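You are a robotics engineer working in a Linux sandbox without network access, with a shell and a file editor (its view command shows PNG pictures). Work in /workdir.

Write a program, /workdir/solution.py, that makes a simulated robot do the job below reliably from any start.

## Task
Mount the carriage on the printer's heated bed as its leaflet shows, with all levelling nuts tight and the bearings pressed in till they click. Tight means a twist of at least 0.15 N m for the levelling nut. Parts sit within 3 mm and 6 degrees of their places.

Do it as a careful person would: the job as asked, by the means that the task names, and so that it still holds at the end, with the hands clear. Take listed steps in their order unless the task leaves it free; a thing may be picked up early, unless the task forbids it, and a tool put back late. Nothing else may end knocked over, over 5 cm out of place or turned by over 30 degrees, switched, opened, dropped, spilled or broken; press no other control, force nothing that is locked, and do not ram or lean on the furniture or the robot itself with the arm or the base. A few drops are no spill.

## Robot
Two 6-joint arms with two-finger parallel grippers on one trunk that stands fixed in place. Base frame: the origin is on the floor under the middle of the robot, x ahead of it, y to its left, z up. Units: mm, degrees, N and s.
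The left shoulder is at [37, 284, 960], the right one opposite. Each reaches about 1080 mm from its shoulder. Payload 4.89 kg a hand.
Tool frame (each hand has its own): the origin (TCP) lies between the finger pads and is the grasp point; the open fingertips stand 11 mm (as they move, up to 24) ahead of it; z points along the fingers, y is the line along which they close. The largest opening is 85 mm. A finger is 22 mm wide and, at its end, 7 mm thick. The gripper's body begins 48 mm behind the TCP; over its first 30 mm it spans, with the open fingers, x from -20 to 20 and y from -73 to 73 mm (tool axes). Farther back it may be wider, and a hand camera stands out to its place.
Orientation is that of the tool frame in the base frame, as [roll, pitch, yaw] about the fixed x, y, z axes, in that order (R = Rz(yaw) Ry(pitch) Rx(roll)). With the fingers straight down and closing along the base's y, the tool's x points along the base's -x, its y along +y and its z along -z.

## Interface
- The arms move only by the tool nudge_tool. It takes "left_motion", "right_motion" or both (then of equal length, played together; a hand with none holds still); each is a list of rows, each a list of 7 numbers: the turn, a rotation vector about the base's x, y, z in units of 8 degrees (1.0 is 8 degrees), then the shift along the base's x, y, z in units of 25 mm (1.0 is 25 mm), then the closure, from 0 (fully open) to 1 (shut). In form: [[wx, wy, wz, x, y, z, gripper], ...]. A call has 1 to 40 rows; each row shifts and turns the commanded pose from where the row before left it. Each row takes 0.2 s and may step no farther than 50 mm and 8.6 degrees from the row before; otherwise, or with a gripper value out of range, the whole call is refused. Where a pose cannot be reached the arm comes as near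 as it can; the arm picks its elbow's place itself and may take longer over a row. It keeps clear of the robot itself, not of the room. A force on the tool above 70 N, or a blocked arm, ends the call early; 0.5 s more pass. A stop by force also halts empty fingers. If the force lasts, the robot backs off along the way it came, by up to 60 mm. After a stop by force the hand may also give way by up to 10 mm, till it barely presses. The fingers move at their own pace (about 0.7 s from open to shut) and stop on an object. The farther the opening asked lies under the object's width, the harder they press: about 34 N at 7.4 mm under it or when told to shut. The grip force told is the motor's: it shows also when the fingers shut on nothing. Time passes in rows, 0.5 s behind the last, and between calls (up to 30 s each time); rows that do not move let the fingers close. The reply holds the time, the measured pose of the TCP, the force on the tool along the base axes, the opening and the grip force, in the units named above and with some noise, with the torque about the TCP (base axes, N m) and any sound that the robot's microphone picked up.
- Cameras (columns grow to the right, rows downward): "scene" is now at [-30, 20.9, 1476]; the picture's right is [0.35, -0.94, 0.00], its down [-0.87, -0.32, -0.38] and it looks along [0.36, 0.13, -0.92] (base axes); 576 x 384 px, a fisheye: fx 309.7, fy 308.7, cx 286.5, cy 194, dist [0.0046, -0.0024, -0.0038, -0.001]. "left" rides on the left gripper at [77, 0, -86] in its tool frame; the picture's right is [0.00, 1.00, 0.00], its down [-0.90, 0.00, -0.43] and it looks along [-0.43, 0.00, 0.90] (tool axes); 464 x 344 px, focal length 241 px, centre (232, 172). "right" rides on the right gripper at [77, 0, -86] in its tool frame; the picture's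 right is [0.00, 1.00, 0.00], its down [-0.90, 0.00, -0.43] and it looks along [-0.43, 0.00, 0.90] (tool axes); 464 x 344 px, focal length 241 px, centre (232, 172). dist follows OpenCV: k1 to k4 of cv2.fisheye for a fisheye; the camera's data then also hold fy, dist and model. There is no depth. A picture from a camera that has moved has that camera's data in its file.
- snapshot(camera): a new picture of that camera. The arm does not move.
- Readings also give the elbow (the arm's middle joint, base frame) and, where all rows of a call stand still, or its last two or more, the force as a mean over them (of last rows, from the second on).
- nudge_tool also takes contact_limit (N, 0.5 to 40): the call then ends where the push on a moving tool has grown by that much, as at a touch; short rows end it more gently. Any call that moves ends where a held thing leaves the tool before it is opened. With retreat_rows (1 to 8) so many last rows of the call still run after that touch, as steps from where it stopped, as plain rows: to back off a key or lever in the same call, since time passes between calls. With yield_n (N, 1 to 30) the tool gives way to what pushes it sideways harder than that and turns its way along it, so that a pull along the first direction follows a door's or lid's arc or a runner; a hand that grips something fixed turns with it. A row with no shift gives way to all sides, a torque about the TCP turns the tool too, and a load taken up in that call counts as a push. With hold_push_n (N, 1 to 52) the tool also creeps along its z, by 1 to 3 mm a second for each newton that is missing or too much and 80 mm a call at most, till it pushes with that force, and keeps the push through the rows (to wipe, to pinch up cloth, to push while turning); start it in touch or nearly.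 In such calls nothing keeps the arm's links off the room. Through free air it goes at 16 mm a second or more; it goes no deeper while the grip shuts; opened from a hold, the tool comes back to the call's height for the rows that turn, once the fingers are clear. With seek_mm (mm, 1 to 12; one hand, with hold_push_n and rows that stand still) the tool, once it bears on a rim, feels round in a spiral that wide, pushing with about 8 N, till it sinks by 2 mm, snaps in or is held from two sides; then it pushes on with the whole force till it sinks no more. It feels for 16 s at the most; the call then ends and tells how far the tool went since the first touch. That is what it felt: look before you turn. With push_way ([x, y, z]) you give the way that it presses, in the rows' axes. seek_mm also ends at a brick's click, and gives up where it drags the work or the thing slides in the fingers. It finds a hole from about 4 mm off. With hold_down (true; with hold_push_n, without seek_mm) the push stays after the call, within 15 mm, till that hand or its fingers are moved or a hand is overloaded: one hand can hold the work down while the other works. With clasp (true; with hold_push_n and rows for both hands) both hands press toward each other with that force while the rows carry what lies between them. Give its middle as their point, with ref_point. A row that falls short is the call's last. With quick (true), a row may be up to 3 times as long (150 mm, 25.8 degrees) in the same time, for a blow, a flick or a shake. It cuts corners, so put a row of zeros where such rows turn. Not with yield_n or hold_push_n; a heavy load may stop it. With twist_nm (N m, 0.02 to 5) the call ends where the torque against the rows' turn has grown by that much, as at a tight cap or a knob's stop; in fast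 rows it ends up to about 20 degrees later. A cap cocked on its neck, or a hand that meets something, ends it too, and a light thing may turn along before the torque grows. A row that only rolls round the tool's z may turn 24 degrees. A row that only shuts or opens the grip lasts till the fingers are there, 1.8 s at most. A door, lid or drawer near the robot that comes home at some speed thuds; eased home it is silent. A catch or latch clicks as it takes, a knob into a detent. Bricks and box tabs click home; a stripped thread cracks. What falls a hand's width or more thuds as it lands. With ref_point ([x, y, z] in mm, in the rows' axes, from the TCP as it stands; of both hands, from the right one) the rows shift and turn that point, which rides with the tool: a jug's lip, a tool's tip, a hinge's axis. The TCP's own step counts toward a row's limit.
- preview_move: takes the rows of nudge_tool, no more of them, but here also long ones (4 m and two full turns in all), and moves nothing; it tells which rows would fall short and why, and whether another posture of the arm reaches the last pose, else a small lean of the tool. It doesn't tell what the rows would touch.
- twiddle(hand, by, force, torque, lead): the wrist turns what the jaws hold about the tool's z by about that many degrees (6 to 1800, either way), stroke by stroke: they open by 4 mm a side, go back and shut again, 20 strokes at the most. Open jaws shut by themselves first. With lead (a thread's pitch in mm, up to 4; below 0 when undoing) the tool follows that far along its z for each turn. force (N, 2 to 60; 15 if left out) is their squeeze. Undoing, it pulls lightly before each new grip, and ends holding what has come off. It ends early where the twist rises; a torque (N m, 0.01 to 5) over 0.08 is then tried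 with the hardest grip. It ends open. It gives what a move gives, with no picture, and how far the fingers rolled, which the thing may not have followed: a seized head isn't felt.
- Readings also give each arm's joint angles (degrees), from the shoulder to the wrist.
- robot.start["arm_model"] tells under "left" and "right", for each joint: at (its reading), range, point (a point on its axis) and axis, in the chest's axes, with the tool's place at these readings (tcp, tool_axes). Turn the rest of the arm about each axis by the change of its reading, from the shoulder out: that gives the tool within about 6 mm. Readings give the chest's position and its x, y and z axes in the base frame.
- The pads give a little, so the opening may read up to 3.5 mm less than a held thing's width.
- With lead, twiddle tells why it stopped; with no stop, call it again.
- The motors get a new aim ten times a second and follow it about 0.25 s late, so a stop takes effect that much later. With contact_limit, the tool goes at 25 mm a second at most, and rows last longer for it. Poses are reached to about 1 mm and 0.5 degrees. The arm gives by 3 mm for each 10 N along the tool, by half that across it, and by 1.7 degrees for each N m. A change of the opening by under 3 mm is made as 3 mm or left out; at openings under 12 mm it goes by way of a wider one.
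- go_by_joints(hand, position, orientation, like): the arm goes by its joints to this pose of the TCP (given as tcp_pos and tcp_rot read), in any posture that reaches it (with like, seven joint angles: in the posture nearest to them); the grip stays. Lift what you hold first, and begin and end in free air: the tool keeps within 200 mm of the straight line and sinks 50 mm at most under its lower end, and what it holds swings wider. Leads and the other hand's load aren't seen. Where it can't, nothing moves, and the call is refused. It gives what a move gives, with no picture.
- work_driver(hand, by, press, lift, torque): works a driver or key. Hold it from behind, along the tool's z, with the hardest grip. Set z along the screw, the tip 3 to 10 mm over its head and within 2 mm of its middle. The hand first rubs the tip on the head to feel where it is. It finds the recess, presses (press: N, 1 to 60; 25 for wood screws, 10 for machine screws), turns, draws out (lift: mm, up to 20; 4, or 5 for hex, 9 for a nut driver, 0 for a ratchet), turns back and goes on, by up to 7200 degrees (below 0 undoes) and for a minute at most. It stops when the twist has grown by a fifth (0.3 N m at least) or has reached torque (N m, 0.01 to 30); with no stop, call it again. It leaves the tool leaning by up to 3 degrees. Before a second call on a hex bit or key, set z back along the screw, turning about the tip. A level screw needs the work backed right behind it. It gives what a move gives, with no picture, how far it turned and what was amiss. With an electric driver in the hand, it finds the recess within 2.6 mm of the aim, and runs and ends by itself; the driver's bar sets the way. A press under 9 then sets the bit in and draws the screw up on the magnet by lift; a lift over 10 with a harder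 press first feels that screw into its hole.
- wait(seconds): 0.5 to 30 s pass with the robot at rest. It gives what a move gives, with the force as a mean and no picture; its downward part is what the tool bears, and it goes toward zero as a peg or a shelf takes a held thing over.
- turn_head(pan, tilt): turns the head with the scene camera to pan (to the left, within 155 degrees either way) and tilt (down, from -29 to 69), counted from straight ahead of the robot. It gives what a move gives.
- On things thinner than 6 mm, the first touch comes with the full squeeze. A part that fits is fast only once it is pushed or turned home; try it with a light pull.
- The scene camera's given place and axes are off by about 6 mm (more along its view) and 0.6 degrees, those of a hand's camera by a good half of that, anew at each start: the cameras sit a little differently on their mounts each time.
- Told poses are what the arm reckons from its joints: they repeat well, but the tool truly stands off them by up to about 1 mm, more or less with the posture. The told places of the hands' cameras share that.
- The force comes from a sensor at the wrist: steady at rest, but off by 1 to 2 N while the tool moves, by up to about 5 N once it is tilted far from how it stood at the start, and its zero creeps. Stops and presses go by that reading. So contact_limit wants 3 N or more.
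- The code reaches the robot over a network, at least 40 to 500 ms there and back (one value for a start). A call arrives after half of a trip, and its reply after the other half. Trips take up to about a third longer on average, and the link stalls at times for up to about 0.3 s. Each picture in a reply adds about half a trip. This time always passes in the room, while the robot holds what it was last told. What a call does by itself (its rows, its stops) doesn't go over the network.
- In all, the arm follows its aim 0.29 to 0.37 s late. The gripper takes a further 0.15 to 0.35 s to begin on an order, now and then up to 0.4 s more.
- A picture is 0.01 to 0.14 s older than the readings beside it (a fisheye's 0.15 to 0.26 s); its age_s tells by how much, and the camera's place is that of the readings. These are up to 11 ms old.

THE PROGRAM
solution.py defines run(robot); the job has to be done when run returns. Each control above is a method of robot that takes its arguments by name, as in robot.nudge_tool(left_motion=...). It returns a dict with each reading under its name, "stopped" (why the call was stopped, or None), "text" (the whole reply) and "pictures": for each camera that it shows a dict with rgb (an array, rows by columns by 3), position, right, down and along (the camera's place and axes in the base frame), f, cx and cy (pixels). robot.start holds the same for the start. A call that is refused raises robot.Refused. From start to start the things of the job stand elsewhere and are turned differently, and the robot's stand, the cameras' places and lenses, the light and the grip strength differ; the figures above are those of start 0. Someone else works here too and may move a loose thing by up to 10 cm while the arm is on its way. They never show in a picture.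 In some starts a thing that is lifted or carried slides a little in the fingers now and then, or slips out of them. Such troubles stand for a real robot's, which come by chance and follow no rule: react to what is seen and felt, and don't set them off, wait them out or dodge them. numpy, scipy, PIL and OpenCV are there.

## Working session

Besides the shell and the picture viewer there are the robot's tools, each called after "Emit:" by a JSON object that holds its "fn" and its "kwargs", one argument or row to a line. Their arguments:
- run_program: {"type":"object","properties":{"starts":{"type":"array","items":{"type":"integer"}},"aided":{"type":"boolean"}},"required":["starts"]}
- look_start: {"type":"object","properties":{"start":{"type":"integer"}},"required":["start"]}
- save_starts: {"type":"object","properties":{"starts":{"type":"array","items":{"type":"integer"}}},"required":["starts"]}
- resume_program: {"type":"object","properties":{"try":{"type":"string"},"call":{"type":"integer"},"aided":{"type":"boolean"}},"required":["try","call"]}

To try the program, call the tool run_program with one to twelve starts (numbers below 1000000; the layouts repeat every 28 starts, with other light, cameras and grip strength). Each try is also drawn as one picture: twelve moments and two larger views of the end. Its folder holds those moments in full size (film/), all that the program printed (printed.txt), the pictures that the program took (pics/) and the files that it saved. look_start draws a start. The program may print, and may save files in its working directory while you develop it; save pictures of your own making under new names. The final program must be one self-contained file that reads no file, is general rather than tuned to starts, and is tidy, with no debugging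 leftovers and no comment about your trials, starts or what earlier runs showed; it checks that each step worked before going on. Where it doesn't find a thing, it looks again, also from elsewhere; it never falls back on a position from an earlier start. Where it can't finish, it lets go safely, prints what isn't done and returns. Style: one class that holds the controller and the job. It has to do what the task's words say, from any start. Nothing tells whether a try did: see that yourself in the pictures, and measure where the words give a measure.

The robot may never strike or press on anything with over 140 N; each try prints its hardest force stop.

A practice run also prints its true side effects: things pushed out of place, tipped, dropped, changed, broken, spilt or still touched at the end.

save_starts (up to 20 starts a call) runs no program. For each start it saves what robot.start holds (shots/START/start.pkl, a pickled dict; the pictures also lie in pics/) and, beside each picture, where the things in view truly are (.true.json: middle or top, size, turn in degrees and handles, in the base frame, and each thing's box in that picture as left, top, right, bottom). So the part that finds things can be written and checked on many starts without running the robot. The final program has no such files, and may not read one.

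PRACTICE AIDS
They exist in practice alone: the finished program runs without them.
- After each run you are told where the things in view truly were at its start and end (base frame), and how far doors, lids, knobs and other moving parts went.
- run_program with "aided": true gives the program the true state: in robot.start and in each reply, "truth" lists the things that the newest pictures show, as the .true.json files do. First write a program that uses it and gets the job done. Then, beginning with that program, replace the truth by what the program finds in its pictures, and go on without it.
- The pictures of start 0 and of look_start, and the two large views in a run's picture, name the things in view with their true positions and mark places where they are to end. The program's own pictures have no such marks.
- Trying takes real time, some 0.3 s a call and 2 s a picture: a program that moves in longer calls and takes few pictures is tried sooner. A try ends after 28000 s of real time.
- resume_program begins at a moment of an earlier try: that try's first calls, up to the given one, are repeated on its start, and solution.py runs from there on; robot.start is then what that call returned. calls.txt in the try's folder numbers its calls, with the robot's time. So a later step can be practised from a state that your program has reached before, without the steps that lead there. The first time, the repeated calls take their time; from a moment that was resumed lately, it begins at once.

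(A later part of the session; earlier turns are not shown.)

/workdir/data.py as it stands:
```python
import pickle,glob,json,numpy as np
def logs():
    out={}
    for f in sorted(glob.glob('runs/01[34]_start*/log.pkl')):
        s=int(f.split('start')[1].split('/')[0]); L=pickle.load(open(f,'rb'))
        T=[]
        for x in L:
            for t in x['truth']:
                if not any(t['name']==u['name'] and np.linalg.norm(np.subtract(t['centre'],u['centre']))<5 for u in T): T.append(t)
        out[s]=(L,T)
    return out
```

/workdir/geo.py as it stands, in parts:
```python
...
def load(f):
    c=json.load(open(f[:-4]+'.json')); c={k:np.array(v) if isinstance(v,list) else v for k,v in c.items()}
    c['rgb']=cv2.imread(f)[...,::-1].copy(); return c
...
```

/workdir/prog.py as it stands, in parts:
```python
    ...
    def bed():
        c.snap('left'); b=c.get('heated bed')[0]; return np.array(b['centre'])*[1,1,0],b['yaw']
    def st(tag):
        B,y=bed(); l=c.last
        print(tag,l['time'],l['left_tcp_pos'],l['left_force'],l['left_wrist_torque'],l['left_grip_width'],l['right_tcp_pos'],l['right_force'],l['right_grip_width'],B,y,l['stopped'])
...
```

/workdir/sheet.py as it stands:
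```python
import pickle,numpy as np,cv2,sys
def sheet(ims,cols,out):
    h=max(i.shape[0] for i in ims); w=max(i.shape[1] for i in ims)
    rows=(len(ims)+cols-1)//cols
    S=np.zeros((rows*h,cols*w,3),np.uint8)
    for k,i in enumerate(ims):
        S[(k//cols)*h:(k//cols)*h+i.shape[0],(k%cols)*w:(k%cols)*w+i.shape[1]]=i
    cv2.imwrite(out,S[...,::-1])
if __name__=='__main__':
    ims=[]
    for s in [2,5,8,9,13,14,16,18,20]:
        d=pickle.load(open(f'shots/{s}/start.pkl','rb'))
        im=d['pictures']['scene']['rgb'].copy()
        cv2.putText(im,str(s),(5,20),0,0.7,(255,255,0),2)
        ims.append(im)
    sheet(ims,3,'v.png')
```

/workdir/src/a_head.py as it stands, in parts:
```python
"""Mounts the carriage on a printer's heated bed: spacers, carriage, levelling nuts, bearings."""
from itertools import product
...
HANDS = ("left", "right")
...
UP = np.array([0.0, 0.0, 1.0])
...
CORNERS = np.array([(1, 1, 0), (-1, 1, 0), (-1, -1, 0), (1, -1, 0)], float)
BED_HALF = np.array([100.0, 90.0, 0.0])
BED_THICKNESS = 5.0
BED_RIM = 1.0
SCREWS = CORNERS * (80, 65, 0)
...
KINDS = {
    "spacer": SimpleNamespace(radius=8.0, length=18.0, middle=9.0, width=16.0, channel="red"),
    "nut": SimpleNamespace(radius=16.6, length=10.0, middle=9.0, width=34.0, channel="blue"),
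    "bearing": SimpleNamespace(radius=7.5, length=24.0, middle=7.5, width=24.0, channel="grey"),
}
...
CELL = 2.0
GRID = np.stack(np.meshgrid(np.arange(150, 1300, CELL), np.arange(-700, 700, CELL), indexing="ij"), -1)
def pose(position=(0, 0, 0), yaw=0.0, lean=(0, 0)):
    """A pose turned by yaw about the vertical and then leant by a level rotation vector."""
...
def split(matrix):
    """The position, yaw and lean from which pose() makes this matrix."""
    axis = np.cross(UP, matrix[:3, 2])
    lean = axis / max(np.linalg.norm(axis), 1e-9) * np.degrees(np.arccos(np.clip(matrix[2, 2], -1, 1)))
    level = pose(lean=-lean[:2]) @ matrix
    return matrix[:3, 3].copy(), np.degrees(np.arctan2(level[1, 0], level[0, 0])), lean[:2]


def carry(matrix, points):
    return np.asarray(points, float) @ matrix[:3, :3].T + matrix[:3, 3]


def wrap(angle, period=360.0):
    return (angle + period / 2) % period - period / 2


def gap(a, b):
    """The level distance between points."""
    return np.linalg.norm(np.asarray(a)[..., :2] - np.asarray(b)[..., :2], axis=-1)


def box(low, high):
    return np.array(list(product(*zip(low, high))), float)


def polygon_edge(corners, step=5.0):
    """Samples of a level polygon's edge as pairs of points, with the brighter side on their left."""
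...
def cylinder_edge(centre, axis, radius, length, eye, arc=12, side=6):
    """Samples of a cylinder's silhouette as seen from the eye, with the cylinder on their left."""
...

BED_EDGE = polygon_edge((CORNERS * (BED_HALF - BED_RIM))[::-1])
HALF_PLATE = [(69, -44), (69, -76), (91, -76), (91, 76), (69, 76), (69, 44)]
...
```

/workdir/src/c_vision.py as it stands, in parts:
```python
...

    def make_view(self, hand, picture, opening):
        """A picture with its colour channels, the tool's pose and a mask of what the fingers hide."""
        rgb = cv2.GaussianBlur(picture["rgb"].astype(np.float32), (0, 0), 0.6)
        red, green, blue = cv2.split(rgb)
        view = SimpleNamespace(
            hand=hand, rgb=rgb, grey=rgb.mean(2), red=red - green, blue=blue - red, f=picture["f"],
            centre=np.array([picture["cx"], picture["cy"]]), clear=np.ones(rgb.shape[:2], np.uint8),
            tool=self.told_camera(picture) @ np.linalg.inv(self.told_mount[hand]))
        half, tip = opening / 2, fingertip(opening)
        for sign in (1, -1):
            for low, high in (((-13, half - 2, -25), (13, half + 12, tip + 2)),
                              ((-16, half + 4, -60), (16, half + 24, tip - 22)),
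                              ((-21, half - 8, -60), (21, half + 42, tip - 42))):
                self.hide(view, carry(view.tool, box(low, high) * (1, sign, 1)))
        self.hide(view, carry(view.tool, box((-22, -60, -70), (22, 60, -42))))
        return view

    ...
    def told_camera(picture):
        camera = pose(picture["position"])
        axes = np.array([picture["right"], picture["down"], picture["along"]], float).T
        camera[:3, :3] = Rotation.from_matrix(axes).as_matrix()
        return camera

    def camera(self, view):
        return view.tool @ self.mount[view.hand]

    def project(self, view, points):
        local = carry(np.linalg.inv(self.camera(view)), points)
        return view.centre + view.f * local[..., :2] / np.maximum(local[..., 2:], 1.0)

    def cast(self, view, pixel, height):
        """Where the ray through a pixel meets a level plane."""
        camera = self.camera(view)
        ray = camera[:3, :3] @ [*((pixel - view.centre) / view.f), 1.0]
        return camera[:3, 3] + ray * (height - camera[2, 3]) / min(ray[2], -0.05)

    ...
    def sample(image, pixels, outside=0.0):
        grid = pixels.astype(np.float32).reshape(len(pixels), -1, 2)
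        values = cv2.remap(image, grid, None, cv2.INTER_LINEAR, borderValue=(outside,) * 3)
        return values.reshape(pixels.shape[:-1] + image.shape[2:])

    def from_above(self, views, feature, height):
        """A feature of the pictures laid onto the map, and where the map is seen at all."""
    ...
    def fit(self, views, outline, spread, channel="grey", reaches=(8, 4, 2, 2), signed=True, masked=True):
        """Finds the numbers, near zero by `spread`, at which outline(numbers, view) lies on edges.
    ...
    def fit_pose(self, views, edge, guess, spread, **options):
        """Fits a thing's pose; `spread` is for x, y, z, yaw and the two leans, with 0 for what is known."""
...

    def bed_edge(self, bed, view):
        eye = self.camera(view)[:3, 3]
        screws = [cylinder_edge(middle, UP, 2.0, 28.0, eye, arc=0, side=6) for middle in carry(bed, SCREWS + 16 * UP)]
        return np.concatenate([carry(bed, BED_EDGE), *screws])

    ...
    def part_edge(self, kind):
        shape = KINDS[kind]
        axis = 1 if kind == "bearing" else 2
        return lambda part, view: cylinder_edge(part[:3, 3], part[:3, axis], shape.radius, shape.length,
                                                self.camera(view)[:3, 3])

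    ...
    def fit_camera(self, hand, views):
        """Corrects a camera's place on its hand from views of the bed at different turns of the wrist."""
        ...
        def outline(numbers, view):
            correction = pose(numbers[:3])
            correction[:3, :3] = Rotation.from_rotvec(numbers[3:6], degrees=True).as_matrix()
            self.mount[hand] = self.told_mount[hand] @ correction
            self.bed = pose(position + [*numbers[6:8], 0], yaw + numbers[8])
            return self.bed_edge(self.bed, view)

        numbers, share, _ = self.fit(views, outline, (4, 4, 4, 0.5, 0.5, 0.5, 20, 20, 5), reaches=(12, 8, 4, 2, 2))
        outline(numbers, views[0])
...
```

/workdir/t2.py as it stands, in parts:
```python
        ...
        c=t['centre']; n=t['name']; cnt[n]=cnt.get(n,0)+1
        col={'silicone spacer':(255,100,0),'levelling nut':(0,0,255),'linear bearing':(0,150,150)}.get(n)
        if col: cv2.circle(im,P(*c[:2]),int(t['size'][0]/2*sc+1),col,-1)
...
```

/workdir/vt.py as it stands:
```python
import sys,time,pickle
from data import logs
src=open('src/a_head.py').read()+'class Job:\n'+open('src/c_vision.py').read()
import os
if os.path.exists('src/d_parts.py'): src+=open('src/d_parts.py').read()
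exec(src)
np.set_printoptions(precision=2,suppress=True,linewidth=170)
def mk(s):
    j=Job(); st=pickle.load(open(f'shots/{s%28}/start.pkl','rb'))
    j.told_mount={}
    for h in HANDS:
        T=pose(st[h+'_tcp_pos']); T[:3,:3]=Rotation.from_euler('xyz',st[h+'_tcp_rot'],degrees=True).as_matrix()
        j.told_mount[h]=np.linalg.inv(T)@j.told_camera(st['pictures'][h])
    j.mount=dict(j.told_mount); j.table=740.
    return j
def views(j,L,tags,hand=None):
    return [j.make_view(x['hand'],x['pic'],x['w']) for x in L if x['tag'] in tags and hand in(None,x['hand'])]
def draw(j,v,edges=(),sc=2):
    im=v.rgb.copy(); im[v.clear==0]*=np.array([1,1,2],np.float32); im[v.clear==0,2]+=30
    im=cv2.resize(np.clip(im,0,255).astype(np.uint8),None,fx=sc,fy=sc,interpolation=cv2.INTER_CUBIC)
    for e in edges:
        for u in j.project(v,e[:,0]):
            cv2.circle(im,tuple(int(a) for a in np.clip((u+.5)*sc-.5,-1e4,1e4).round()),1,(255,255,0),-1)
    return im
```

```bash
cd /workdir && cat > t5.py <<'E'
from vt import *
D=logs()
M=pose((76.8,0,-85.9)); M[:3,:3]=Rotation.from_euler('xyz',[-25.5,0,90],degrees=True).as_matrix()
for s in (41,53):
  L,T=D[s]
  for x in L:
    if x['hand']=='scene': continue
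    p,R=x['pose']; Tt=pose(p); Tt[:3,:3]=R
    cam=Job.told_camera(x['pic']); t=cam@np.linalg.inv(M)
    print(s,x['hand'][0],x['tag'][:6],p,round(np.degrees(np.arctan2(-R[1,0],-R[0,0]))),'d base',t[:3,3]-p,'tool',R.T@(t[:3,3]-p),Rotation.from_matrix(t[:3,:3]@R.T).as_rotvec(degrees=True))
E
python t5.py; grep -n "force\b" -c start0/pics/000_left.json; cat start0/pics/000_left.json
```

```text
41 l A [ 429.9  230.4 1089.3] 0 d base [-0.04  0.33  0.05] tool [ 0.04  0.33 -0.05] [0.08 0.16 0.12]
41 r A [ 430.3 -229.5 1090.3] 0 d base [-0.01  0.46 -0.1 ] tool [0.01 0.46 0.1 ] [-0.12  0.28  0.1 ]
41 l B [ 679.6  170.4 1090.4] 0 d base [-0.28  0.83  0.02] tool [ 0.28  0.83 -0.02] [-0.03 -0.01  0.13]
41 r B [ 699.8 -259.5 1091. ] 0 d base [-0.55  0.27 -0.04] tool [0.55 0.27 0.03] [-0.01  0.1   0.1 ]
41 l fine [702.7 303.8 930. ] 0 d base [-0.05  0.94 -0.25] tool [0.05 0.94 0.25] [-0.11 -0.17  0.12]
41 l fine [922.1 304.  929.8] 0 d base [-0.06  0.65  0.25] tool [ 0.06  0.65 -0.25] [-0.02 -0.06  0.13]
41 l fine [872.1  65.7 930. ] 0 d base [-0.32  1.09 -0.22] tool [0.32 1.09 0.22] [-0.1   0.11  0.15]
41 l fine [702.4  44.  930.3] 0 d base [ 0.03  0.8  -0.18] tool [-0.02  0.8   0.18] [-0.01  0.18  0.16]
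41 l cal [813.   23.8 900. ] -99 d base [ 0.08  0.53 -0.1 ] tool [ 0.54 -0.    0.1 ] [-0.   -0.02  0.18]
41 l cal [813.   23.7 899.9] -19 d base [-0.2   0.71 -0.19] tool [0.42 0.61 0.19] [ 0.01 -0.01  0.08]
41 l cal [812.9  23.6 900.1] 61 d base [-0.27  0.61 -0.21] tool [-0.41  0.54  0.21] [-0.02 -0.01  0.02]
41 l bed ca [785.9 274.7 850.6] 4 d base [-0.23  0.46 -0.08] tool [0.2  0.47 0.08] [-0.04  0.01  0.12]
41 r fine [ 701.6 -268.1  930.5] 0 d base [-0.25  0.49  0.06] tool [ 0.25  0.49 -0.07] [0.01 0.   0.1 ]
41 r fine [ 921.5 -267.8  930. ] 0 d base [-0.08  0.1   0.64] tool [ 0.08  0.1  -0.64] [ 0.01 -0.08  0.1 ]
41 r cal [811.2  22.3 900.5] -58 d base [-0.06 -0.15  0.09] tool [-0.1  -0.13 -0.09] [0.2  0.07 0.22]
41 r cal [811.3  22.8 899.7] 21 d base [-0.09  0.27  0.49] tool [-0.02  0.28 -0.49] [-0.05  0.04  0.17]
41 r cal [811.6  22.7 901.1] 102 d base [-0.71  0.29 -0.53] tool [-0.43  0.64  0.53] [-0.03  0.04  0.11]
41 r levell [673.6 -39.2 850.2] 21 d base [0.06 0.65 0.23] tool [-0.3   0.59 -0.23] [-0.02  0.08  0.15]
41 r linear [ 776.6 -158.1  850.6] 36 d base [ 0.06  0.37 -0.2 ] tool [-0.27  0.26  0.2 ] [-0.15 -0.05  0.08]
41 r linear [ 700.  -268.   850.9] -78 d base [-0.34  0.4   0.16] tool [ 0.46 -0.25 -0.16] [-0.04  0.1   0.25]
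41 r linear [ 695.6 -158.9  850.6] 97 d base [-0.25  0.15  0.07] tool [-0.18  0.23 -0.07] [ 0.03 -0.    0.08]
41 r linear [ 897.7 -291.1  850.4] 6 d base [-0.3   0.26  0.01] tool [ 0.27  0.29 -0.01] [-0.07 -0.09  0.19]
53 l A [ 429.8  230.5 1089.6] 0 d base [ 0.58  0.64 -1.13] tool [-0.58  0.64  1.13] [ 0.04  0.24 -0.12]
53 r A [ 429.4 -230.3 1090.5] 0 d base [ 0.09  0.22 -0.39] tool [-0.09  0.22  0.39] [ 0.06  0.17 -0.09]
53 l B [ 679.   170.1 1090.7] 0 d base [ 0.61  0.49 -0.99] tool [-0.6   0.49  1.  ] [-0.04  0.1  -0.01]
53 r B [ 699.1 -259.8 1091.1] 0 d base [ 0.08 -0.17 -0.  ] tool [-0.08 -0.17  0.  ] [-0.03  0.08 -0.09]
53 l fine [349.5  53.4 930.5] 45 d base [ 0.78  0.58 -0.88] tool [-0.97 -0.14  0.88] [-0.21  0.09 -0.05]
53 l fine [505.6 208.6 930.6] 45 d base [ 0.55  0.77 -1.37] tool [-0.94  0.15  1.37] [ 0.01 -0.02 -0.03]
53 l fine [688.9  24.4 930.5] 45 d base [ 0.38  0.69 -0.74] tool [-0.76  0.21  0.74] [-0.12 -0.04 -0.03]
53 l fine [ 533.7 -130.6  930.1] 45 d base [ 0.28  0.18 -0.82] tool [-0.32 -0.07  0.82] [-0.12  0.11 -0.14]
53 l cal [625.  -67.9 899.8] -110 d base [-0.28  0.48 -0.59] tool [ 0.35 -0.43  0.59] [-0.05  0.04 -0.04]
53 l cal [624.9 -68.  900.1] -30 d base [ 0.38  0.23 -0.81] tool [-0.21  0.39  0.81] [-0.06  0.07 -0.11]
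53 l cal [624.9 -68.1 900.1] 50 d base [ 0.63  0.86 -1.  ] tool [-1.06  0.08  1.  ] [-0.11  0.03 -0.1 ]
53 l bed ca [467.5 129.9 850.2] 48 d base [ 0.21  0.81 -1.07] tool [-0.75  0.38  1.07] [ 0.07  0.15 -0.04]
53 l linear [740.7  38.7 850.2] -86 d base [ 0.27  0.11 -0.72] tool [0.09 0.28 0.72] [-0.06  0.    0.01]
53 r fine [ 752.7 -350.5  930.4] 45 d base [-0.16 -0.62 -0.68] tool [ 0.55 -0.33  0.68] [-0.03  0.08 -0.08]
53 r fine [ 907.4 -196.2  930. ] 45 d base [-0.12  0.24 -0.  ] tool [-0.09  0.26  0.  ] [-0.1   0.08 -0.11]
53 r cal [624.1 -67.5 900.2] -60 d base [-0.41 -0.23  0.05] tool [ 0.01 -0.47 -0.05] [-0.04  0.05 -0.06]
53 r cal [623.9 -67.7 900.4] 20 d base [ 0.02  0.06 -0.27] tool [-0.04  0.05  0.27] [-0.03  0.07 -0.14]
53 r cal [624.5 -67.6 900.2] 100 d base [-0.09  0.25 -0.19] tool [-0.27  0.05  0.19] [-0.05  0.06 -0.11]
53 r levell [ 805.8 -289.9  850.9] -1 d base [-0.32  0.14 -0.57] tool [0.32 0.13 0.57] [-0.15  0.08 -0.01]
53 r linear [ 724.6 -269.1  850.6] -14 d base [-0.02  0.57  0.33] tool [ 0.15  0.54 -0.33] [ 0.    0.1  -0.01]
53 r linear [ 899.6 -220.3  850.9] 22 d base [-0.01 -0.1  -0.51] tool [ 0.05 -0.09  0.51] [ 0.    0.01 -0.1 ]
53 r linear [ 760.3 -442.4  850.8] 17 d base [ 0.16  0.21 -0.42] tool [-0.21  0.15  0.42] [-0.08  0.18 -0.09]
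0
{"position": [591.2, 182.4, 1074.7], "right": [-0.0016, 1.0, -0.0002], "down": [0.9027, 0.0015, 0.4303], "along": [0.4303, 0.0006, -0.9027], "f": 240.9, "cx": 232.0, "cy": 172.0, "age_s": 0.024}
```

```bash
cd /workdir && python - <<'E'
s=open('src/c_vision.py').read()
s=s.replace('''    def make_view(self, hand, picture, opening):''','''    def make_view(self, hand, picture, tool, opening):''')
s=s.replace('''np.ones(rgb.shape[:2], np.uint8),
            tool=self.told_camera(picture) @ np.linalg.inv(self.told_mount[hand]))''','''np.ones(rgb.shape[:2], np.uint8), tool=tool)''')
s=s.replace('''(((-13, half - 2, -25), (13, half + 12, tip + 2)),
                              ((-16, half + 4, -60), (16, half + 24, tip - 22)),
                              ((-21, half - 8, -60), (21, half + 42, tip - 42))):''','''(((-13, half - 2, -25), (13, half + 10, tip + 2)),
                              ((-15, half + 4, -60), (15, half + 20, tip - 24)),
                              ((-20, half - 6, -60), (18, half + 36, tip - 46))):''')
s=s.replace("box((-22, -60, -70), (22, 60, -42))","box((-22, -60, -70), (20, 60, -50))")
s=s.replace('''    def bed_edge(self, bed, view):''','''    def bed_edge(self, bed, view, rim=BED_RIM):''')
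s=s.replace("carry(bed, BED_EDGE), *screws","carry(bed, BED_EDGE * (1 - rim / (BED_HALF + UP))), *screws")
s=s.replace('''            return self.bed_edge(self.bed, view)

        numbers, share, _ = self.fit(views, outline, (4, 4, 4, 0.5, 0.5, 0.5, 20, 20, 5), reaches''','''            return self.bed_edge(self.bed, view, BED_RIM + numbers[9])

        numbers, share, _ = self.fit(views, outline, (4, 4, 4, 0.5, 0.5, 0.5, 20, 20, 5, 0.3), reaches''')
s=s.replace("cylinder_edge(middle, UP, 2.0, 28.0","cylinder_edge(middle, UP, 2.1, 28.0")
open('src/c_vision.py','w').write(s)
s=open('src/a_head.py').read()
s=s.replace("BED_RIM = 1.0","BED_RIM = 1.6").replace("polygon_edge((CORNERS * (BED_HALF - BED_RIM))[::-1])","polygon_edge((CORNERS * BED_HALF)[::-1])")
open('src/a_head.py','w').write(s)
s=open('vt.py').read()
s=s.replace('''    j=Job(); st=pickle.load(open(f'shots/{s%28}/start.pkl','rb'))
    j.told_mount={}
    for h in HANDS:
        T=pose(st[h+'_tcp_pos']); T[:3,:3]=Rotation.from_euler('xyz',st[h+'_tcp_rot'],degrees=True).as_matrix()
        j.told_mount[h]=np.linalg.inv(T)@j.told_camera(st['pictures'][h])
''','''    j=Job.__new__(Job); j.told_mount={h:M for h in HANDS}
''').replace("def mk(s):","M=pose((76.8,0,-85.9)); M[:3,:3]=Rotation.from_euler('xyz',[-25.5,0,90],degrees=True).as_matrix()\ndef mk(s):")
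s=s.replace("j.make_view(x['hand'],x['pic'],x['w'])","j.make_view(x['hand'],x['pic'],j.told_camera(x['pic'])@np.linalg.inv(M),x['w'])")
s+='''
def ready(s,L,T):
    j=mk(s); b=[t for t in T if t['name']=='heated bed'][0]; c=[t for t in T if t['name']=='bed carriage'][0]
    for h in HANDS:
        j.bed=pose([*b['centre'][:2],745],b['yaw']); j.fit_camera(h,views(j,L,['cal'],h))
    j.carriage=pose([*c['centre'][:2],756],c['yaw'])
    return j
'''
open('vt.py','w').write(s)
E
cat > src/d_parts.py <<'E'
    # ------------------------------------------------------------------ the map of the bench

    @staticmethod
    def disc(radius):
        size = 2 * int(round(radius / CELL)) + 1
        return cv2.getStructuringElement(cv2.MORPH_ELLIPSE, (size, size))

    @staticmethod
    def cell(points):
        index = np.round((np.asarray(points)[..., :2] - GRID[0, 0]) / CELL).astype(int)
        return tuple(np.moveaxis(np.clip(index, 0, np.array(GRID.shape[:2]) - 1), -1, 0))

    @staticmethod
    def footprint(thing, half, margin=0.0):
        return (abs((GRID - thing[:2, 3]) @ thing[:2, :2]) < np.add(half[:2], margin)).all(2)

    def bench_colours(self, views):
        """Each camera's colour of the bench, taken from all round the bed."""
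        ring = carry(self.bed, polygon_edge(CORNERS * (BED_HALF + 22))[:, :1] - BED_THICKNESS * UP)
        colours = {hand: [] for hand in HANDS}
        for view in views:
            pixels = self.project(view, ring)
            colours[view.hand].append(self.sample(view.rgb, pixels)[self.sample(view.clear, pixels) > 0])
        return {hand: np.median(np.concatenate(seen), 0) for hand, seen in colours.items() if seen}

    def tint(self, view):
        """How far each pixel's colour is from the bench's, and the logarithm of its brightness against it."""
        ratio = np.log((cv2.GaussianBlur(view.rgb, (0, 0), 1.0) + 4) / (self.bench_colour[view.hand] + 4))
        return (ratio.max(2) - ratio.min(2)).astype(np.float32), ratio.mean(2).astype(np.float32)

    def bare(self, view):
        """The pixels that show bare bench: smooth, and of its colour."""
        tint, light = self.tint(view)
        slope = np.hypot(*np.gradient(cv2.GaussianBlur(light, (0, 0), 1.0)))
        return (tint < 0.14) & (light > -0.6) & (light < 0.45) & (slope < 0.035)

    def map_bench(self, views):
        """Maps the bare bench round the bed, and how high whatever else is there may stand."""
        bare, seen = self.from_above(views, self.bare, self.table)
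        floor, _ = self.from_above(views, lambda view: self.coloured(view, "spacer"), self.table)
        known = self.footprint(self.bed, BED_HALF, 14)
        _, labels = cv2.connectedComponents(cv2.erode((known | (bare > 0.6)).astype(np.uint8), self.disc(6)))
        self.bench = cv2.dilate((labels == labels[self.cell(self.bed[:3, 3])]).astype(np.uint8), self.disc(6)) > 0
        self.off_bench = cv2.morphologyEx((floor > 0.5).astype(np.uint8), cv2.MORPH_OPEN, self.disc(20)) > 0
        self.dbg = bare, seen

    # ------------------------------------------------------------------ finding the small parts

    @staticmethod
    def coloured(view, kind):
        red, green, blue = cv2.split(view.rgb)
        if kind == "spacer":
            return (red > 1.55 * green + 5) & (red > 1.8 * blue)
        return (blue > 1.55 * red + 5) & (blue > 1.2 * green)

    def fit_part(self, view, kind, guess, **options):
        shape = KINDS[kind]
        spread = (10, 10, 0, 20 * (kind == "bearing"), 0, 0)
        return self.fit_pose([view], self.part_edge(kind), guess, spread, channel=shape.channel,
                             signed=kind != "bearing", **{"reaches": (4, 3, 2), **options})

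    def coloured_guesses(self, view, kind, height):
        shape = KINDS[kind]
        mask = (self.coloured(view, kind) & (view.clear > 0)).astype(np.uint8)
        _, _, stats, centres = cv2.connectedComponentsWithStats(cv2.morphologyEx(mask, cv2.MORPH_CLOSE, np.ones((3, 3))))
        for area, centre in zip(stats[1:, cv2.CC_STAT_AREA], centres[1:]):
            guess = pose(self.cast(view, centre, height))
            outline = self.project(view, self.part_edge(kind)(guess, view)[:, 0]).astype(np.float32)
            if 0.45 < area / max(cv2.contourArea(outline), 1.0) < 1.6:
                yield guess

    def steel_guesses(self, view, height):
        """Small grey things that stand out from smooth surroundings, each laid on its strongest edges."""
        tint, light = self.tint(view)
        pixels = self.project(view, np.dstack([GRID, np.full(GRID.shape[:2], height)]))
        seen = self.sample(view.clear, pixels) * (gap(GRID, self.camera(view)[:3, 3]) < 1.2 * (self.camera(view)[2, 3] - height))
        light_map = self.sample(light, pixels)
        rough = np.minimum(np.hypot(*np.gradient(light_map)), 0.2) * seen
        radius = np.hypot(*np.mgrid[-30:31:CELL, -30:31:CELL])
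        core, ring = (stencil.astype(np.float32) / stencil.sum() for stencil in (radius < 14, (radius > 21) & (radius < 29)))
        score = cv2.filter2D(rough, -1, core - ring)
        score *= (cv2.filter2D(np.minimum(self.sample(tint, pixels), 0.4), -1, core) < 0.2) * seen
        peaks = (score > 0.035) & (score == cv2.dilate(score, self.disc(16)))
        gradient = np.dstack(np.gradient(light)[::-1])
        shifts = np.stack(np.mgrid[-5:5.1:1.25, -5:5.1:1.25, 0:1], -1).reshape(-1, 1, 3)
        edge = self.part_edge("bearing")
        for place in GRID[peaks]:
            best = []
            for yaw in range(0, 180, 10):
                samples = edge(pose([*place, height], yaw), view)
                way = np.diff(self.project(view, samples), axis=1)[:, 0]
                normal = way[:, ::-1] * (1, -1) / np.linalg.norm(way, axis=1, keepdims=True)
                slope = (self.sample(gradient, self.project(view, samples[:, 0] + shifts)) * normal).sum(2)
                strength = np.sqrt(np.minimum(abs(slope), 0.15)).mean(1)
                best.append((strength.max(), yaw, shifts[strength.argmax(), 0]))
            _, yaw, shift = max(best, key=lambda entry: entry[0])
            yield pose(shift + [*place, height], yaw)

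    def find_parts(self, view, kind):
        height = self.table + KINDS[kind].middle
        guesses = self.steel_guesses(view, height) if kind == "bearing" else self.coloured_guesses(view, kind, height)
        parts = []
        for guess in guesses:
            place, share, hits = self.fit_part(view, kind, guess, **({"reaches": (2, 2)} if kind == "bearing" else {}))
            parts.append(SimpleNamespace(kind=kind, pose=place, share=hits / 36, range=np.linalg.norm(self.camera(view)[:3, 3] - place[:3, 3])))
        return parts

E
cat > t6.py <<'E'
from vt import *
from sheet import sheet
D=logs(); ims=[]
N={'silicone spacer':'spacer','levelling nut':'nut','linear bearing':'bearing'}
for s,(L,T) in list(D.items()):
    j=ready(s,L,T); t0=time.time()
    vs=views(j,L,['A','B','fine','cal'])
    j.bench_colour=j.bench_colours(vs); j.map_bench(vs)
    im=np.dstack([j.from_above(vs,lambda v:v.rgb[...,k],740.)[0] for k in range(3)])
    im=np.clip(im*1.2,0,255); im[j.bench]=im[j.bench]*.6+[0,70,0]
    im=im.astype(np.uint8)[::-1,::-1][50:,90:].copy()
    cv2.putText(im,str(s),(5,20),0,.7,(255,255,0),2); ims.append(cv2.resize(im,None,fx=.8,fy=.8,interpolation=cv2.INTER_AREA))
    print(s,j.bench_colour,round(time.time()-t0,1))
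sheet(ims,4,'v.png')
E
python t6.py
```

```text
41 {'left': array([ 95.96, 103.35, 101.55], dtype=float32), 'right': array([90.81, 91.84, 86.2 ], dtype=float32)} 2.1
42 {'left': array([118.  , 114.83, 105.55], dtype=float32), 'right': array([144.08, 142.19, 130.84], dtype=float32)} 2.0
44 {'left': array([111.53, 112.76, 102.26], dtype=float32), 'right': array([109.35, 109.31,  97.97], dtype=float32)} 2.0
48 {'left': array([107.46, 115.01, 120.38], dtype=float32), 'right': array([108.73, 113.46, 116.82], dtype=float32)} 2.0
28 {'left': array([93.59, 91.82, 81.59], dtype=float32), 'right': array([91.5 , 95.67, 86.91], dtype=float32)} 1.9
29 {'left': array([ 96.67, 100.59,  93.67], dtype=float32), 'right': array([119.88, 123.46, 113.76], dtype=float32)} 1.9
33 {'left': array([136.51, 138.35, 125.89], dtype=float32), 'right': array([137.96, 142.68, 133.86], dtype=float32)} 1.9
36 {'left': array([121.15, 123.02, 116.56], dtype=float32), 'right': array([112.75, 117.66, 114.19], dtype=float32)} 1.8
37 {'left': array([120.71, 119.88, 105.72], dtype=float32), 'right': array([116.98, 117.  , 104.89], dtype=float32)} 1.9
46 {'left': array([ 98.97, 101.39,  97.52], dtype=float32), 'right': array([94.24, 97.21, 92.97], dtype=float32)} 1.9
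47 {'left': array([125.09, 124.64, 115.98], dtype=float32), 'right': array([135.14, 134.  , 121.6 ], dtype=float32)} 2.0
50 {'left': array([103.93, 105.47,  97.13], dtype=float32), 'right': array([112.01, 112.97, 104.17], dtype=float32)} 2.1
51 {'left': array([100.  , 118.1 , 114.93], dtype=float32), 'right': array([99.56, 99.94, 89.11], dtype=float32)} 2.0
53 {'left': array([112.18, 115.95, 109.59], dtype=float32), 'right': array([137.88, 141.1 , 131.41], dtype=float32)} 2.0
54 {'left': array([96.76, 98.91, 94.57], dtype=float32), 'right': array([121.34, 126.91, 121.13], dtype=float32)} 2.0
55 {'left': array([91.56, 92.54, 87.84], dtype=float32), 'right': array([116.25, 112.68, 103.36], dtype=float32)} 1.9
```

View /workdir/v.png

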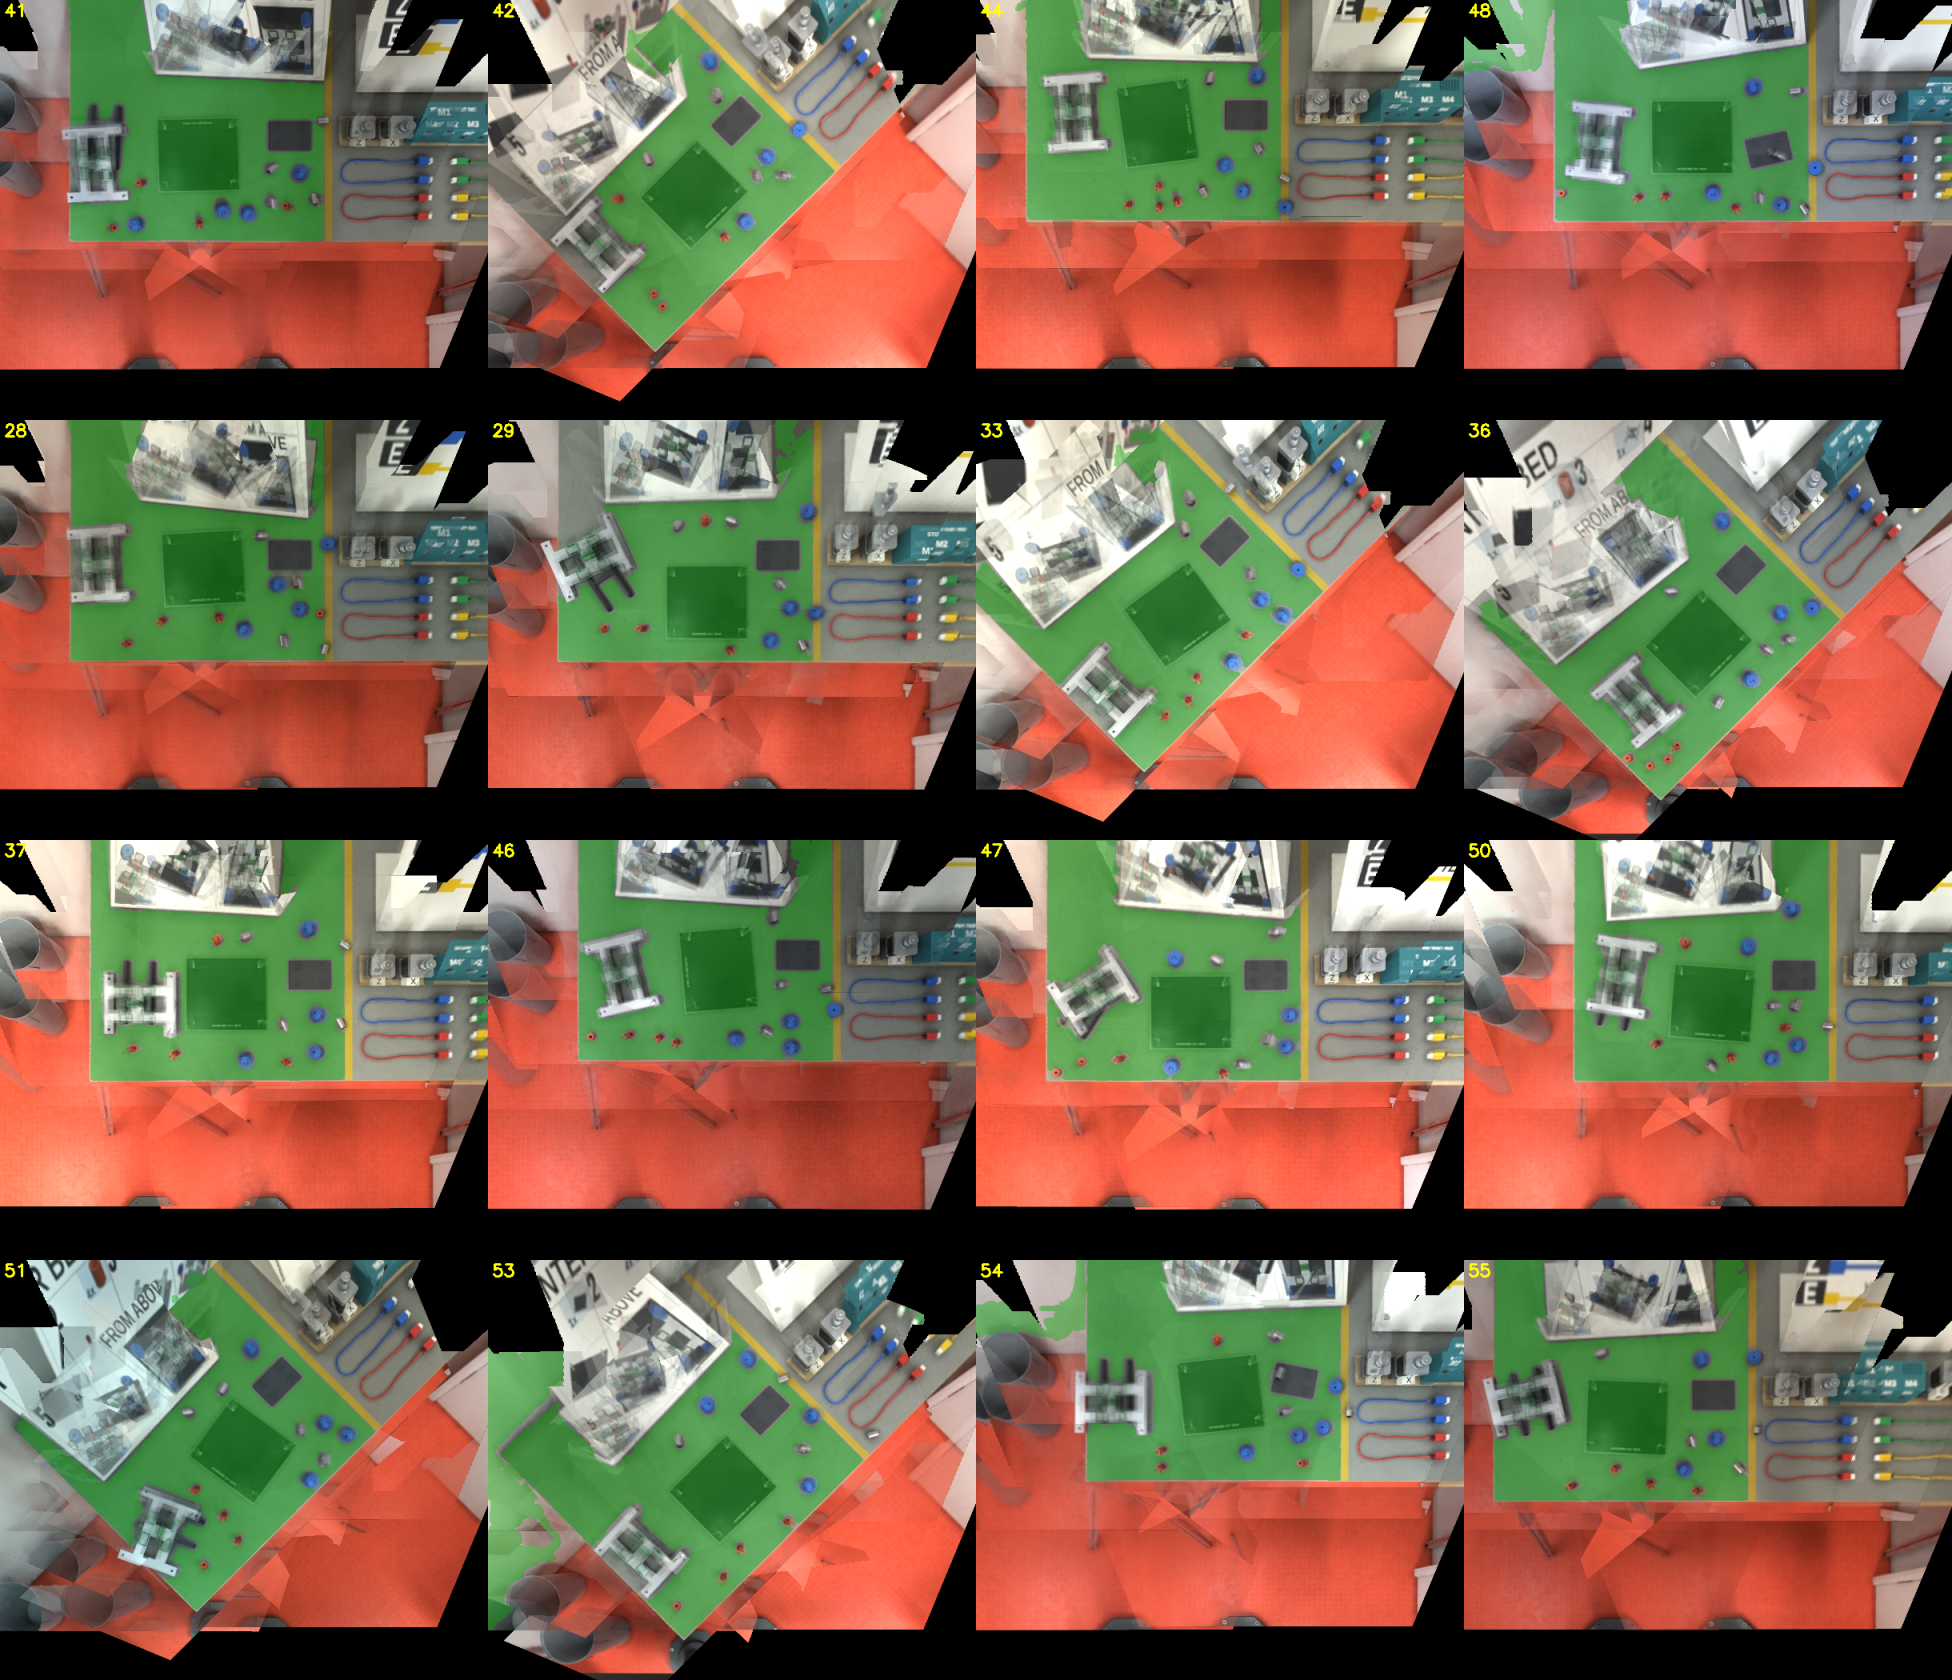

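```bash
cd /workdir && cat > t7.py <<'E'
from vt import *
from sheet import sheet
D=logs(); ims=[]
N={'silicone spacer':'spacer','levelling nut':'nut','linear bearing':'bearing'}
res=[]
for s,(L,T) in list(D.items()):
    j=ready(s,L,T); t0=time.time()
    vs=views(j,L,['A','B','fine','cal'])
    j.bench_colour=j.bench_colours(vs); j.map_bench(vs)
    off=cv2.distanceTransform((~j.bench).astype(np.uint8),cv2.DIST_L2,3)*CELL
    tr=[(N[t['name']],np.array(t['centre']),t['yaw']) for t in T if t['name'] in N]
    cov=j.footprint(j.bed,BED_HALF,5)|j.footprint(j.carriage,(91,76),0)
    for vi,v in enumerate(vs):
        for k in KINDS:
            for p in j.find_parts(v,k):
                c=p.pose[:3,3]
                d=[(gap(c,t[1]),i) for i,t in enumerate(tr) if t[0]==k]; d,i=min(d)
                u=j.project(v,c).round().astype(int); pad=np.pad(v.rgb,((40,40),(40,40),(0,0)))
                u=np.clip(u,0,(463,343))
                res.append(dict(s=s,k=k,i=i if d<10 else -1,d=d,share=p.share,range=p.range,off=off[j.cell(c)],cov=cov[j.cell(c)],c=c,v=vi,
                   dy=wrap(split(p.pose)[1]+90-tr[i][2],180),im=pad[u[1]+15:u[1]+65,u[0]+15:u[0]+65].astype(np.uint8)))
    line=f'{s} {time.time()-t0:.1f}s '
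    for k in KINDS:
        R=[r for r in res if r['s']==s and r['k']==k]
        line+=k+' '+' '.join('%.2f/%d'%(max([r['share'] for r in R if r['i']==i],default=0),sum(r['i']==i and r['share']>.5 for r in R)) for i,t in enumerate(tr) if t[0]==k)
        line+=' F['+' '.join('%.2f'%x for x in sorted([r['share'] for r in R if r['i']<0 and r['off']<45 and not r['cov']])[::-1][:3])+'] '
    print(line)
pickle.dump(res,open('res.pkl','wb'))
for k in KINDS:
    R=[r for r in res if r['k']==k and r['i']>=0 and r['share']>.5]
    print(k,'err',np.percentile([r['d'] for r in R],[50,90,100]),'yaw',np.percentile([abs(r['dy']) for r in R],[50,80,90,100]))
F=sorted([r for r in res if r['i']<0 and r['off']<45 and not r['cov']],key=lambda r:-r['share'])[:72]
for r in F:
    im=cv2.resize(r['im'],None,fx=3,fy=3,interpolation=cv2.INTER_CUBIC); cv2.putText(im,'%d%s %.2f o%d'%(r['s'],r['k'][0],r['share'],r['off']),(2,12),0,.45,(255,255,0),1); ims.append(im)
sheet(ims,12,'v.png')
E
python t7.py
```

```text
41 5.9s spacer 1.00/7 1.00/7 1.00/8 1.00/8 F[0.05 0.01] nut 1.00/9 1.00/8 1.00/6 1.00/9 F[0.06] bearing 0.71/6 0.79/2 0.65/4 0.70/3 F[0.83 0.83 0.75] 
42 6.0s spacer 1.00/10 1.00/4 1.00/9 0.97/5 F[0.11] nut 1.00/9 0.97/4 1.00/10 0.97/5 F[] bearing 0.59/4 0.65/8 0.66/3 0.67/6 F[0.83 0.68 0.67] 
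44 6.0s spacer 1.00/8 1.00/8 1.00/8 1.00/6 F[] nut 1.00/5 1.00/8 1.00/7 1.00/8 F[] bearing 0.58/2 0.63/3 0.78/5 0.63/4 F[0.65 0.65 0.62] 
48 5.6s spacer 1.00/9 1.00/7 0.97/4 1.00/9 F[] nut 0.97/3 1.00/7 1.00/8 1.00/6 F[] bearing 0.74/3 0.66/2 0.71/3 0.58/3 F[0.66 0.66 0.59] 
28 5.9s spacer 0.97/9 1.00/6 1.00/9 1.00/4 F[] nut 0.97/9 1.00/7 1.00/8 1.00/7 F[] bearing 0.68/3 0.80/2 0.75/3 0.53/2 F[0.75 0.72 0.68] 
29 5.5s spacer 1.00/10 1.00/6 1.00/10 1.00/7 F[] nut 1.00/9 1.00/5 1.00/9 1.00/8 F[] bearing 0.71/4 0.65/1 0.66/4 0.67/6 F[0.86 0.83 0.83] 
33 6.2s spacer 1.00/8 1.00/9 1.00/5 1.00/7 F[0.02] nut 1.00/10 1.00/4 1.00/7 1.00/9 F[] bearing 0.73/5 0.82/6 0.61/1 0.46/0 F[0.97 0.81 0.75] 
36 6.7s spacer 1.00/4 0.97/4 1.00/4 0.97/2 F[0.45 0.33 0.33] nut 1.00/6 1.00/7 1.00/3 1.00/8 F[] bearing 0.62/6 0.69/5 0.68/3 0.77/6 F[0.81 0.81 0.80] 
37 5.9s spacer 1.00/9 1.00/10 1.00/7 1.00/7 F[0.11] nut 1.00/8 1.00/7 1.00/6 1.00/9 F[] bearing 0.86/3 0.72/5 0.79/3 0.78/6 F[0.78 0.78 0.76] 
46 6.4s spacer 1.00/6 1.00/4 0.97/6 1.00/7 F[0.17 0.01] nut 0.97/7 1.00/9 1.00/7 1.00/3 F[] bearing 0.66/2 0.72/4 0.55/2 0.68/5 F[0.81 0.67 0.65] 
47 5.7s spacer 1.00/9 0.97/5 0.89/3 1.00/8 F[0.31 0.30 0.27] nut 1.00/13 0.97/8 1.00/8 1.00/6 F[] bearing 0.83/7 0.72/4 0.75/6 0.75/3 F[0.77 0.75 0.71] 
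50 6.3s spacer 1.00/9 1.00/10 1.00/8 1.00/8 F[0.36] nut 1.00/11 1.00/6 0.97/5 1.00/8 F[] bearing 0.63/1 0.62/6 0.76/7 0.69/7 F[0.77 0.73 0.72] 
51 7.0s spacer 1.00/6 1.00/4 1.00/9 1.00/10 F[] nut 1.00/8 0.94/6 0.92/7 1.00/7 F[0.28] bearing 0.68/5 0.77/4 0.69/6 0.76/6 F[0.78 0.75 0.75] 
53 6.3s spacer 1.00/6 1.00/5 1.00/7 1.00/4 F[0.35 0.19 0.15] nut 1.00/7 1.00/6 1.00/7 1.00/10 F[] bearing 0.70/3 0.71/4 0.68/7 0.55/1 F[0.75 0.74 0.72] 
54 5.6s spacer 1.00/6 1.00/8 1.00/6 1.00/11 F[0.31 0.10] nut 1.00/10 0.97/5 1.00/4 1.00/7 F[] bearing 0.69/6 0.70/3 0.53/1 0.86/4 F[0.83 0.78 0.77] 
55 6.1s spacer 1.00/8 1.00/10 1.00/7 1.00/9 F[] nut 1.00/7 0.97/7 0.92/5 1.00/6 F[] bearing 0.75/6 0.71/2 0.59/2 0.54/1 F[0.69 0.63 0.62] 
spacer err [1.14 2.6  5.78] yaw [51. 72. 80. 89.]
nut err [1.31 2.88 7.23] yaw [40.  78.  83.3 88. ]
bearing err [2.28 6.93 9.98] yaw [ 4.9  13.09 19.57 84.83]
```

View /workdir/v.png

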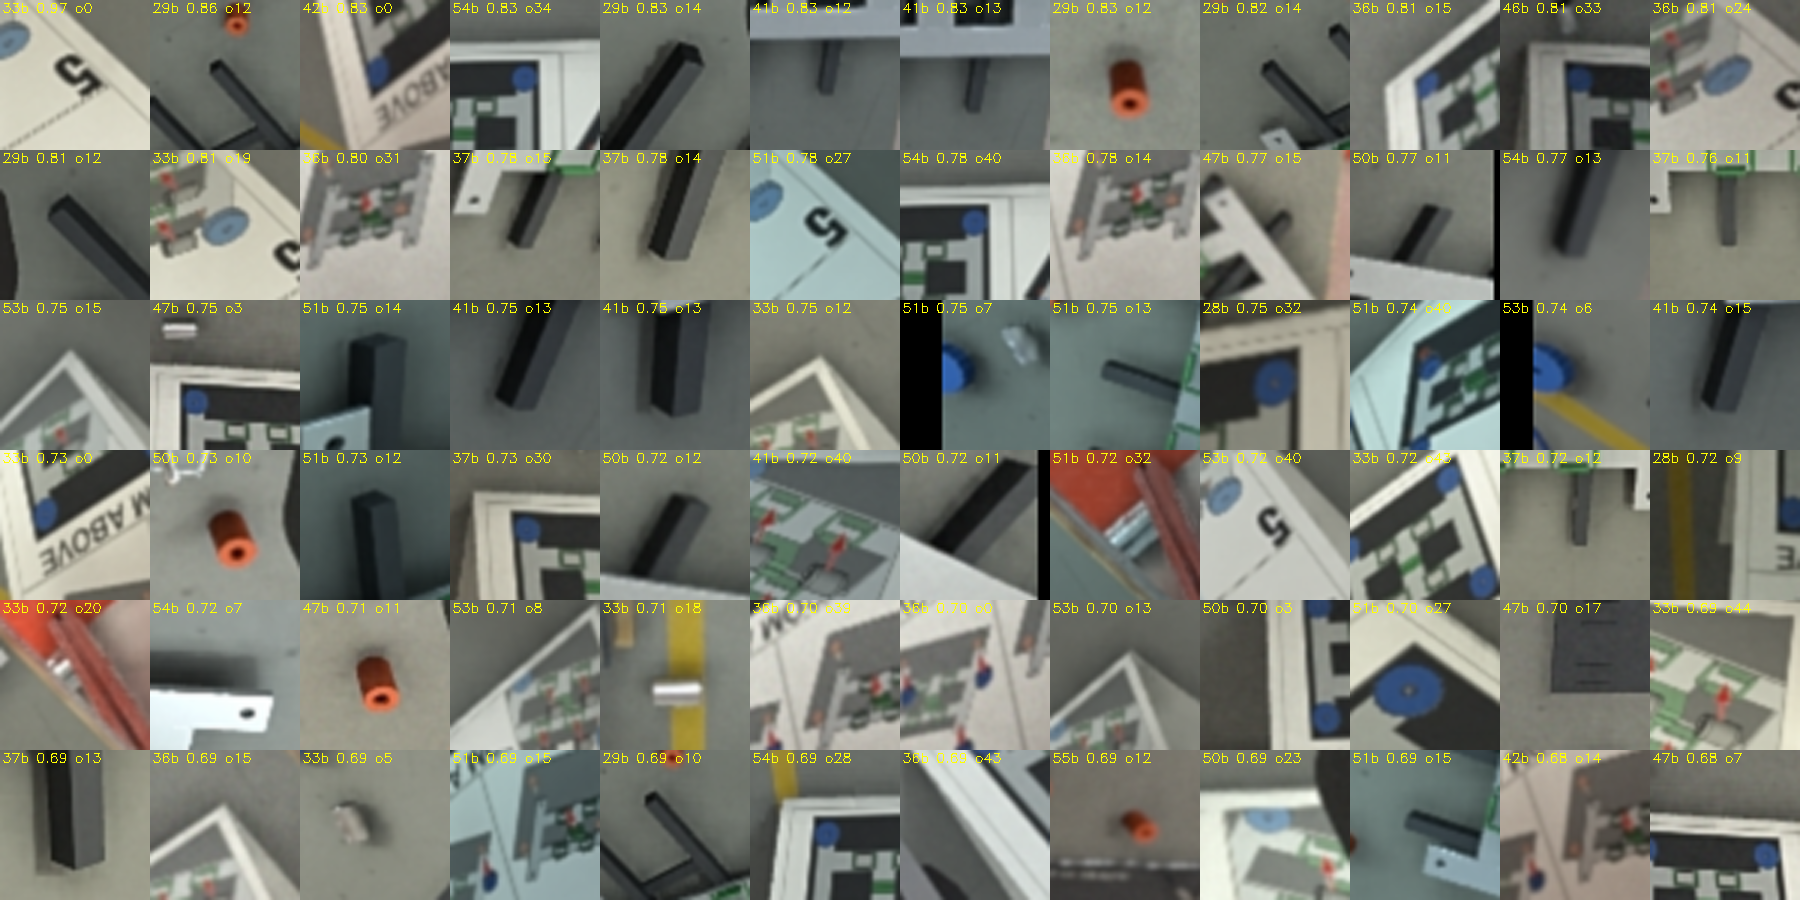

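```bash
cd /workdir && cat > t8.py <<'E'
from vt import *
from sheet import sheet
D=logs(); ims=[]; ims2=[]
J={}
for s,(L,T) in list(D.items()):
    j=ready(s,L,T); J[s]=(j.mount,j.bed)
    tr=[t for t in T if t['name']=='linear bearing']
    for v in views(j,L,['linear bearing']):
        t=min(tr,key=lambda t:gap(t['centre'],v.tool[:3,3])); u=j.project(v,np.array(t['centre'])).round().astype(int)
        ims.append(cv2.resize(np.pad(v.rgb,((40,40),(40,40),(0,0)))[u[1]+8:u[1]+72,u[0]+8:u[0]+72].astype(np.uint8),None,fx=3,fy=3,interpolation=cv2.INTER_CUBIC))
    vs=views(j,L,['fine','cal','B'])
    m=np.dstack([j.from_above(vs,lambda v:v.rgb[...,k],748.)[0] for k in range(3)])
    for t in tr:
        a,b=j.cell(t['centre']); ims2.append(cv2.resize(m[a-20:a+21,b-20:b+21].astype(np.uint8),None,fx=4,fy=4,interpolation=cv2.INTER_CUBIC))
sheet(ims,10,'v.png'); sheet(ims2,12,'v1.png')
E
python t8.py
```

```text
(no output)
```

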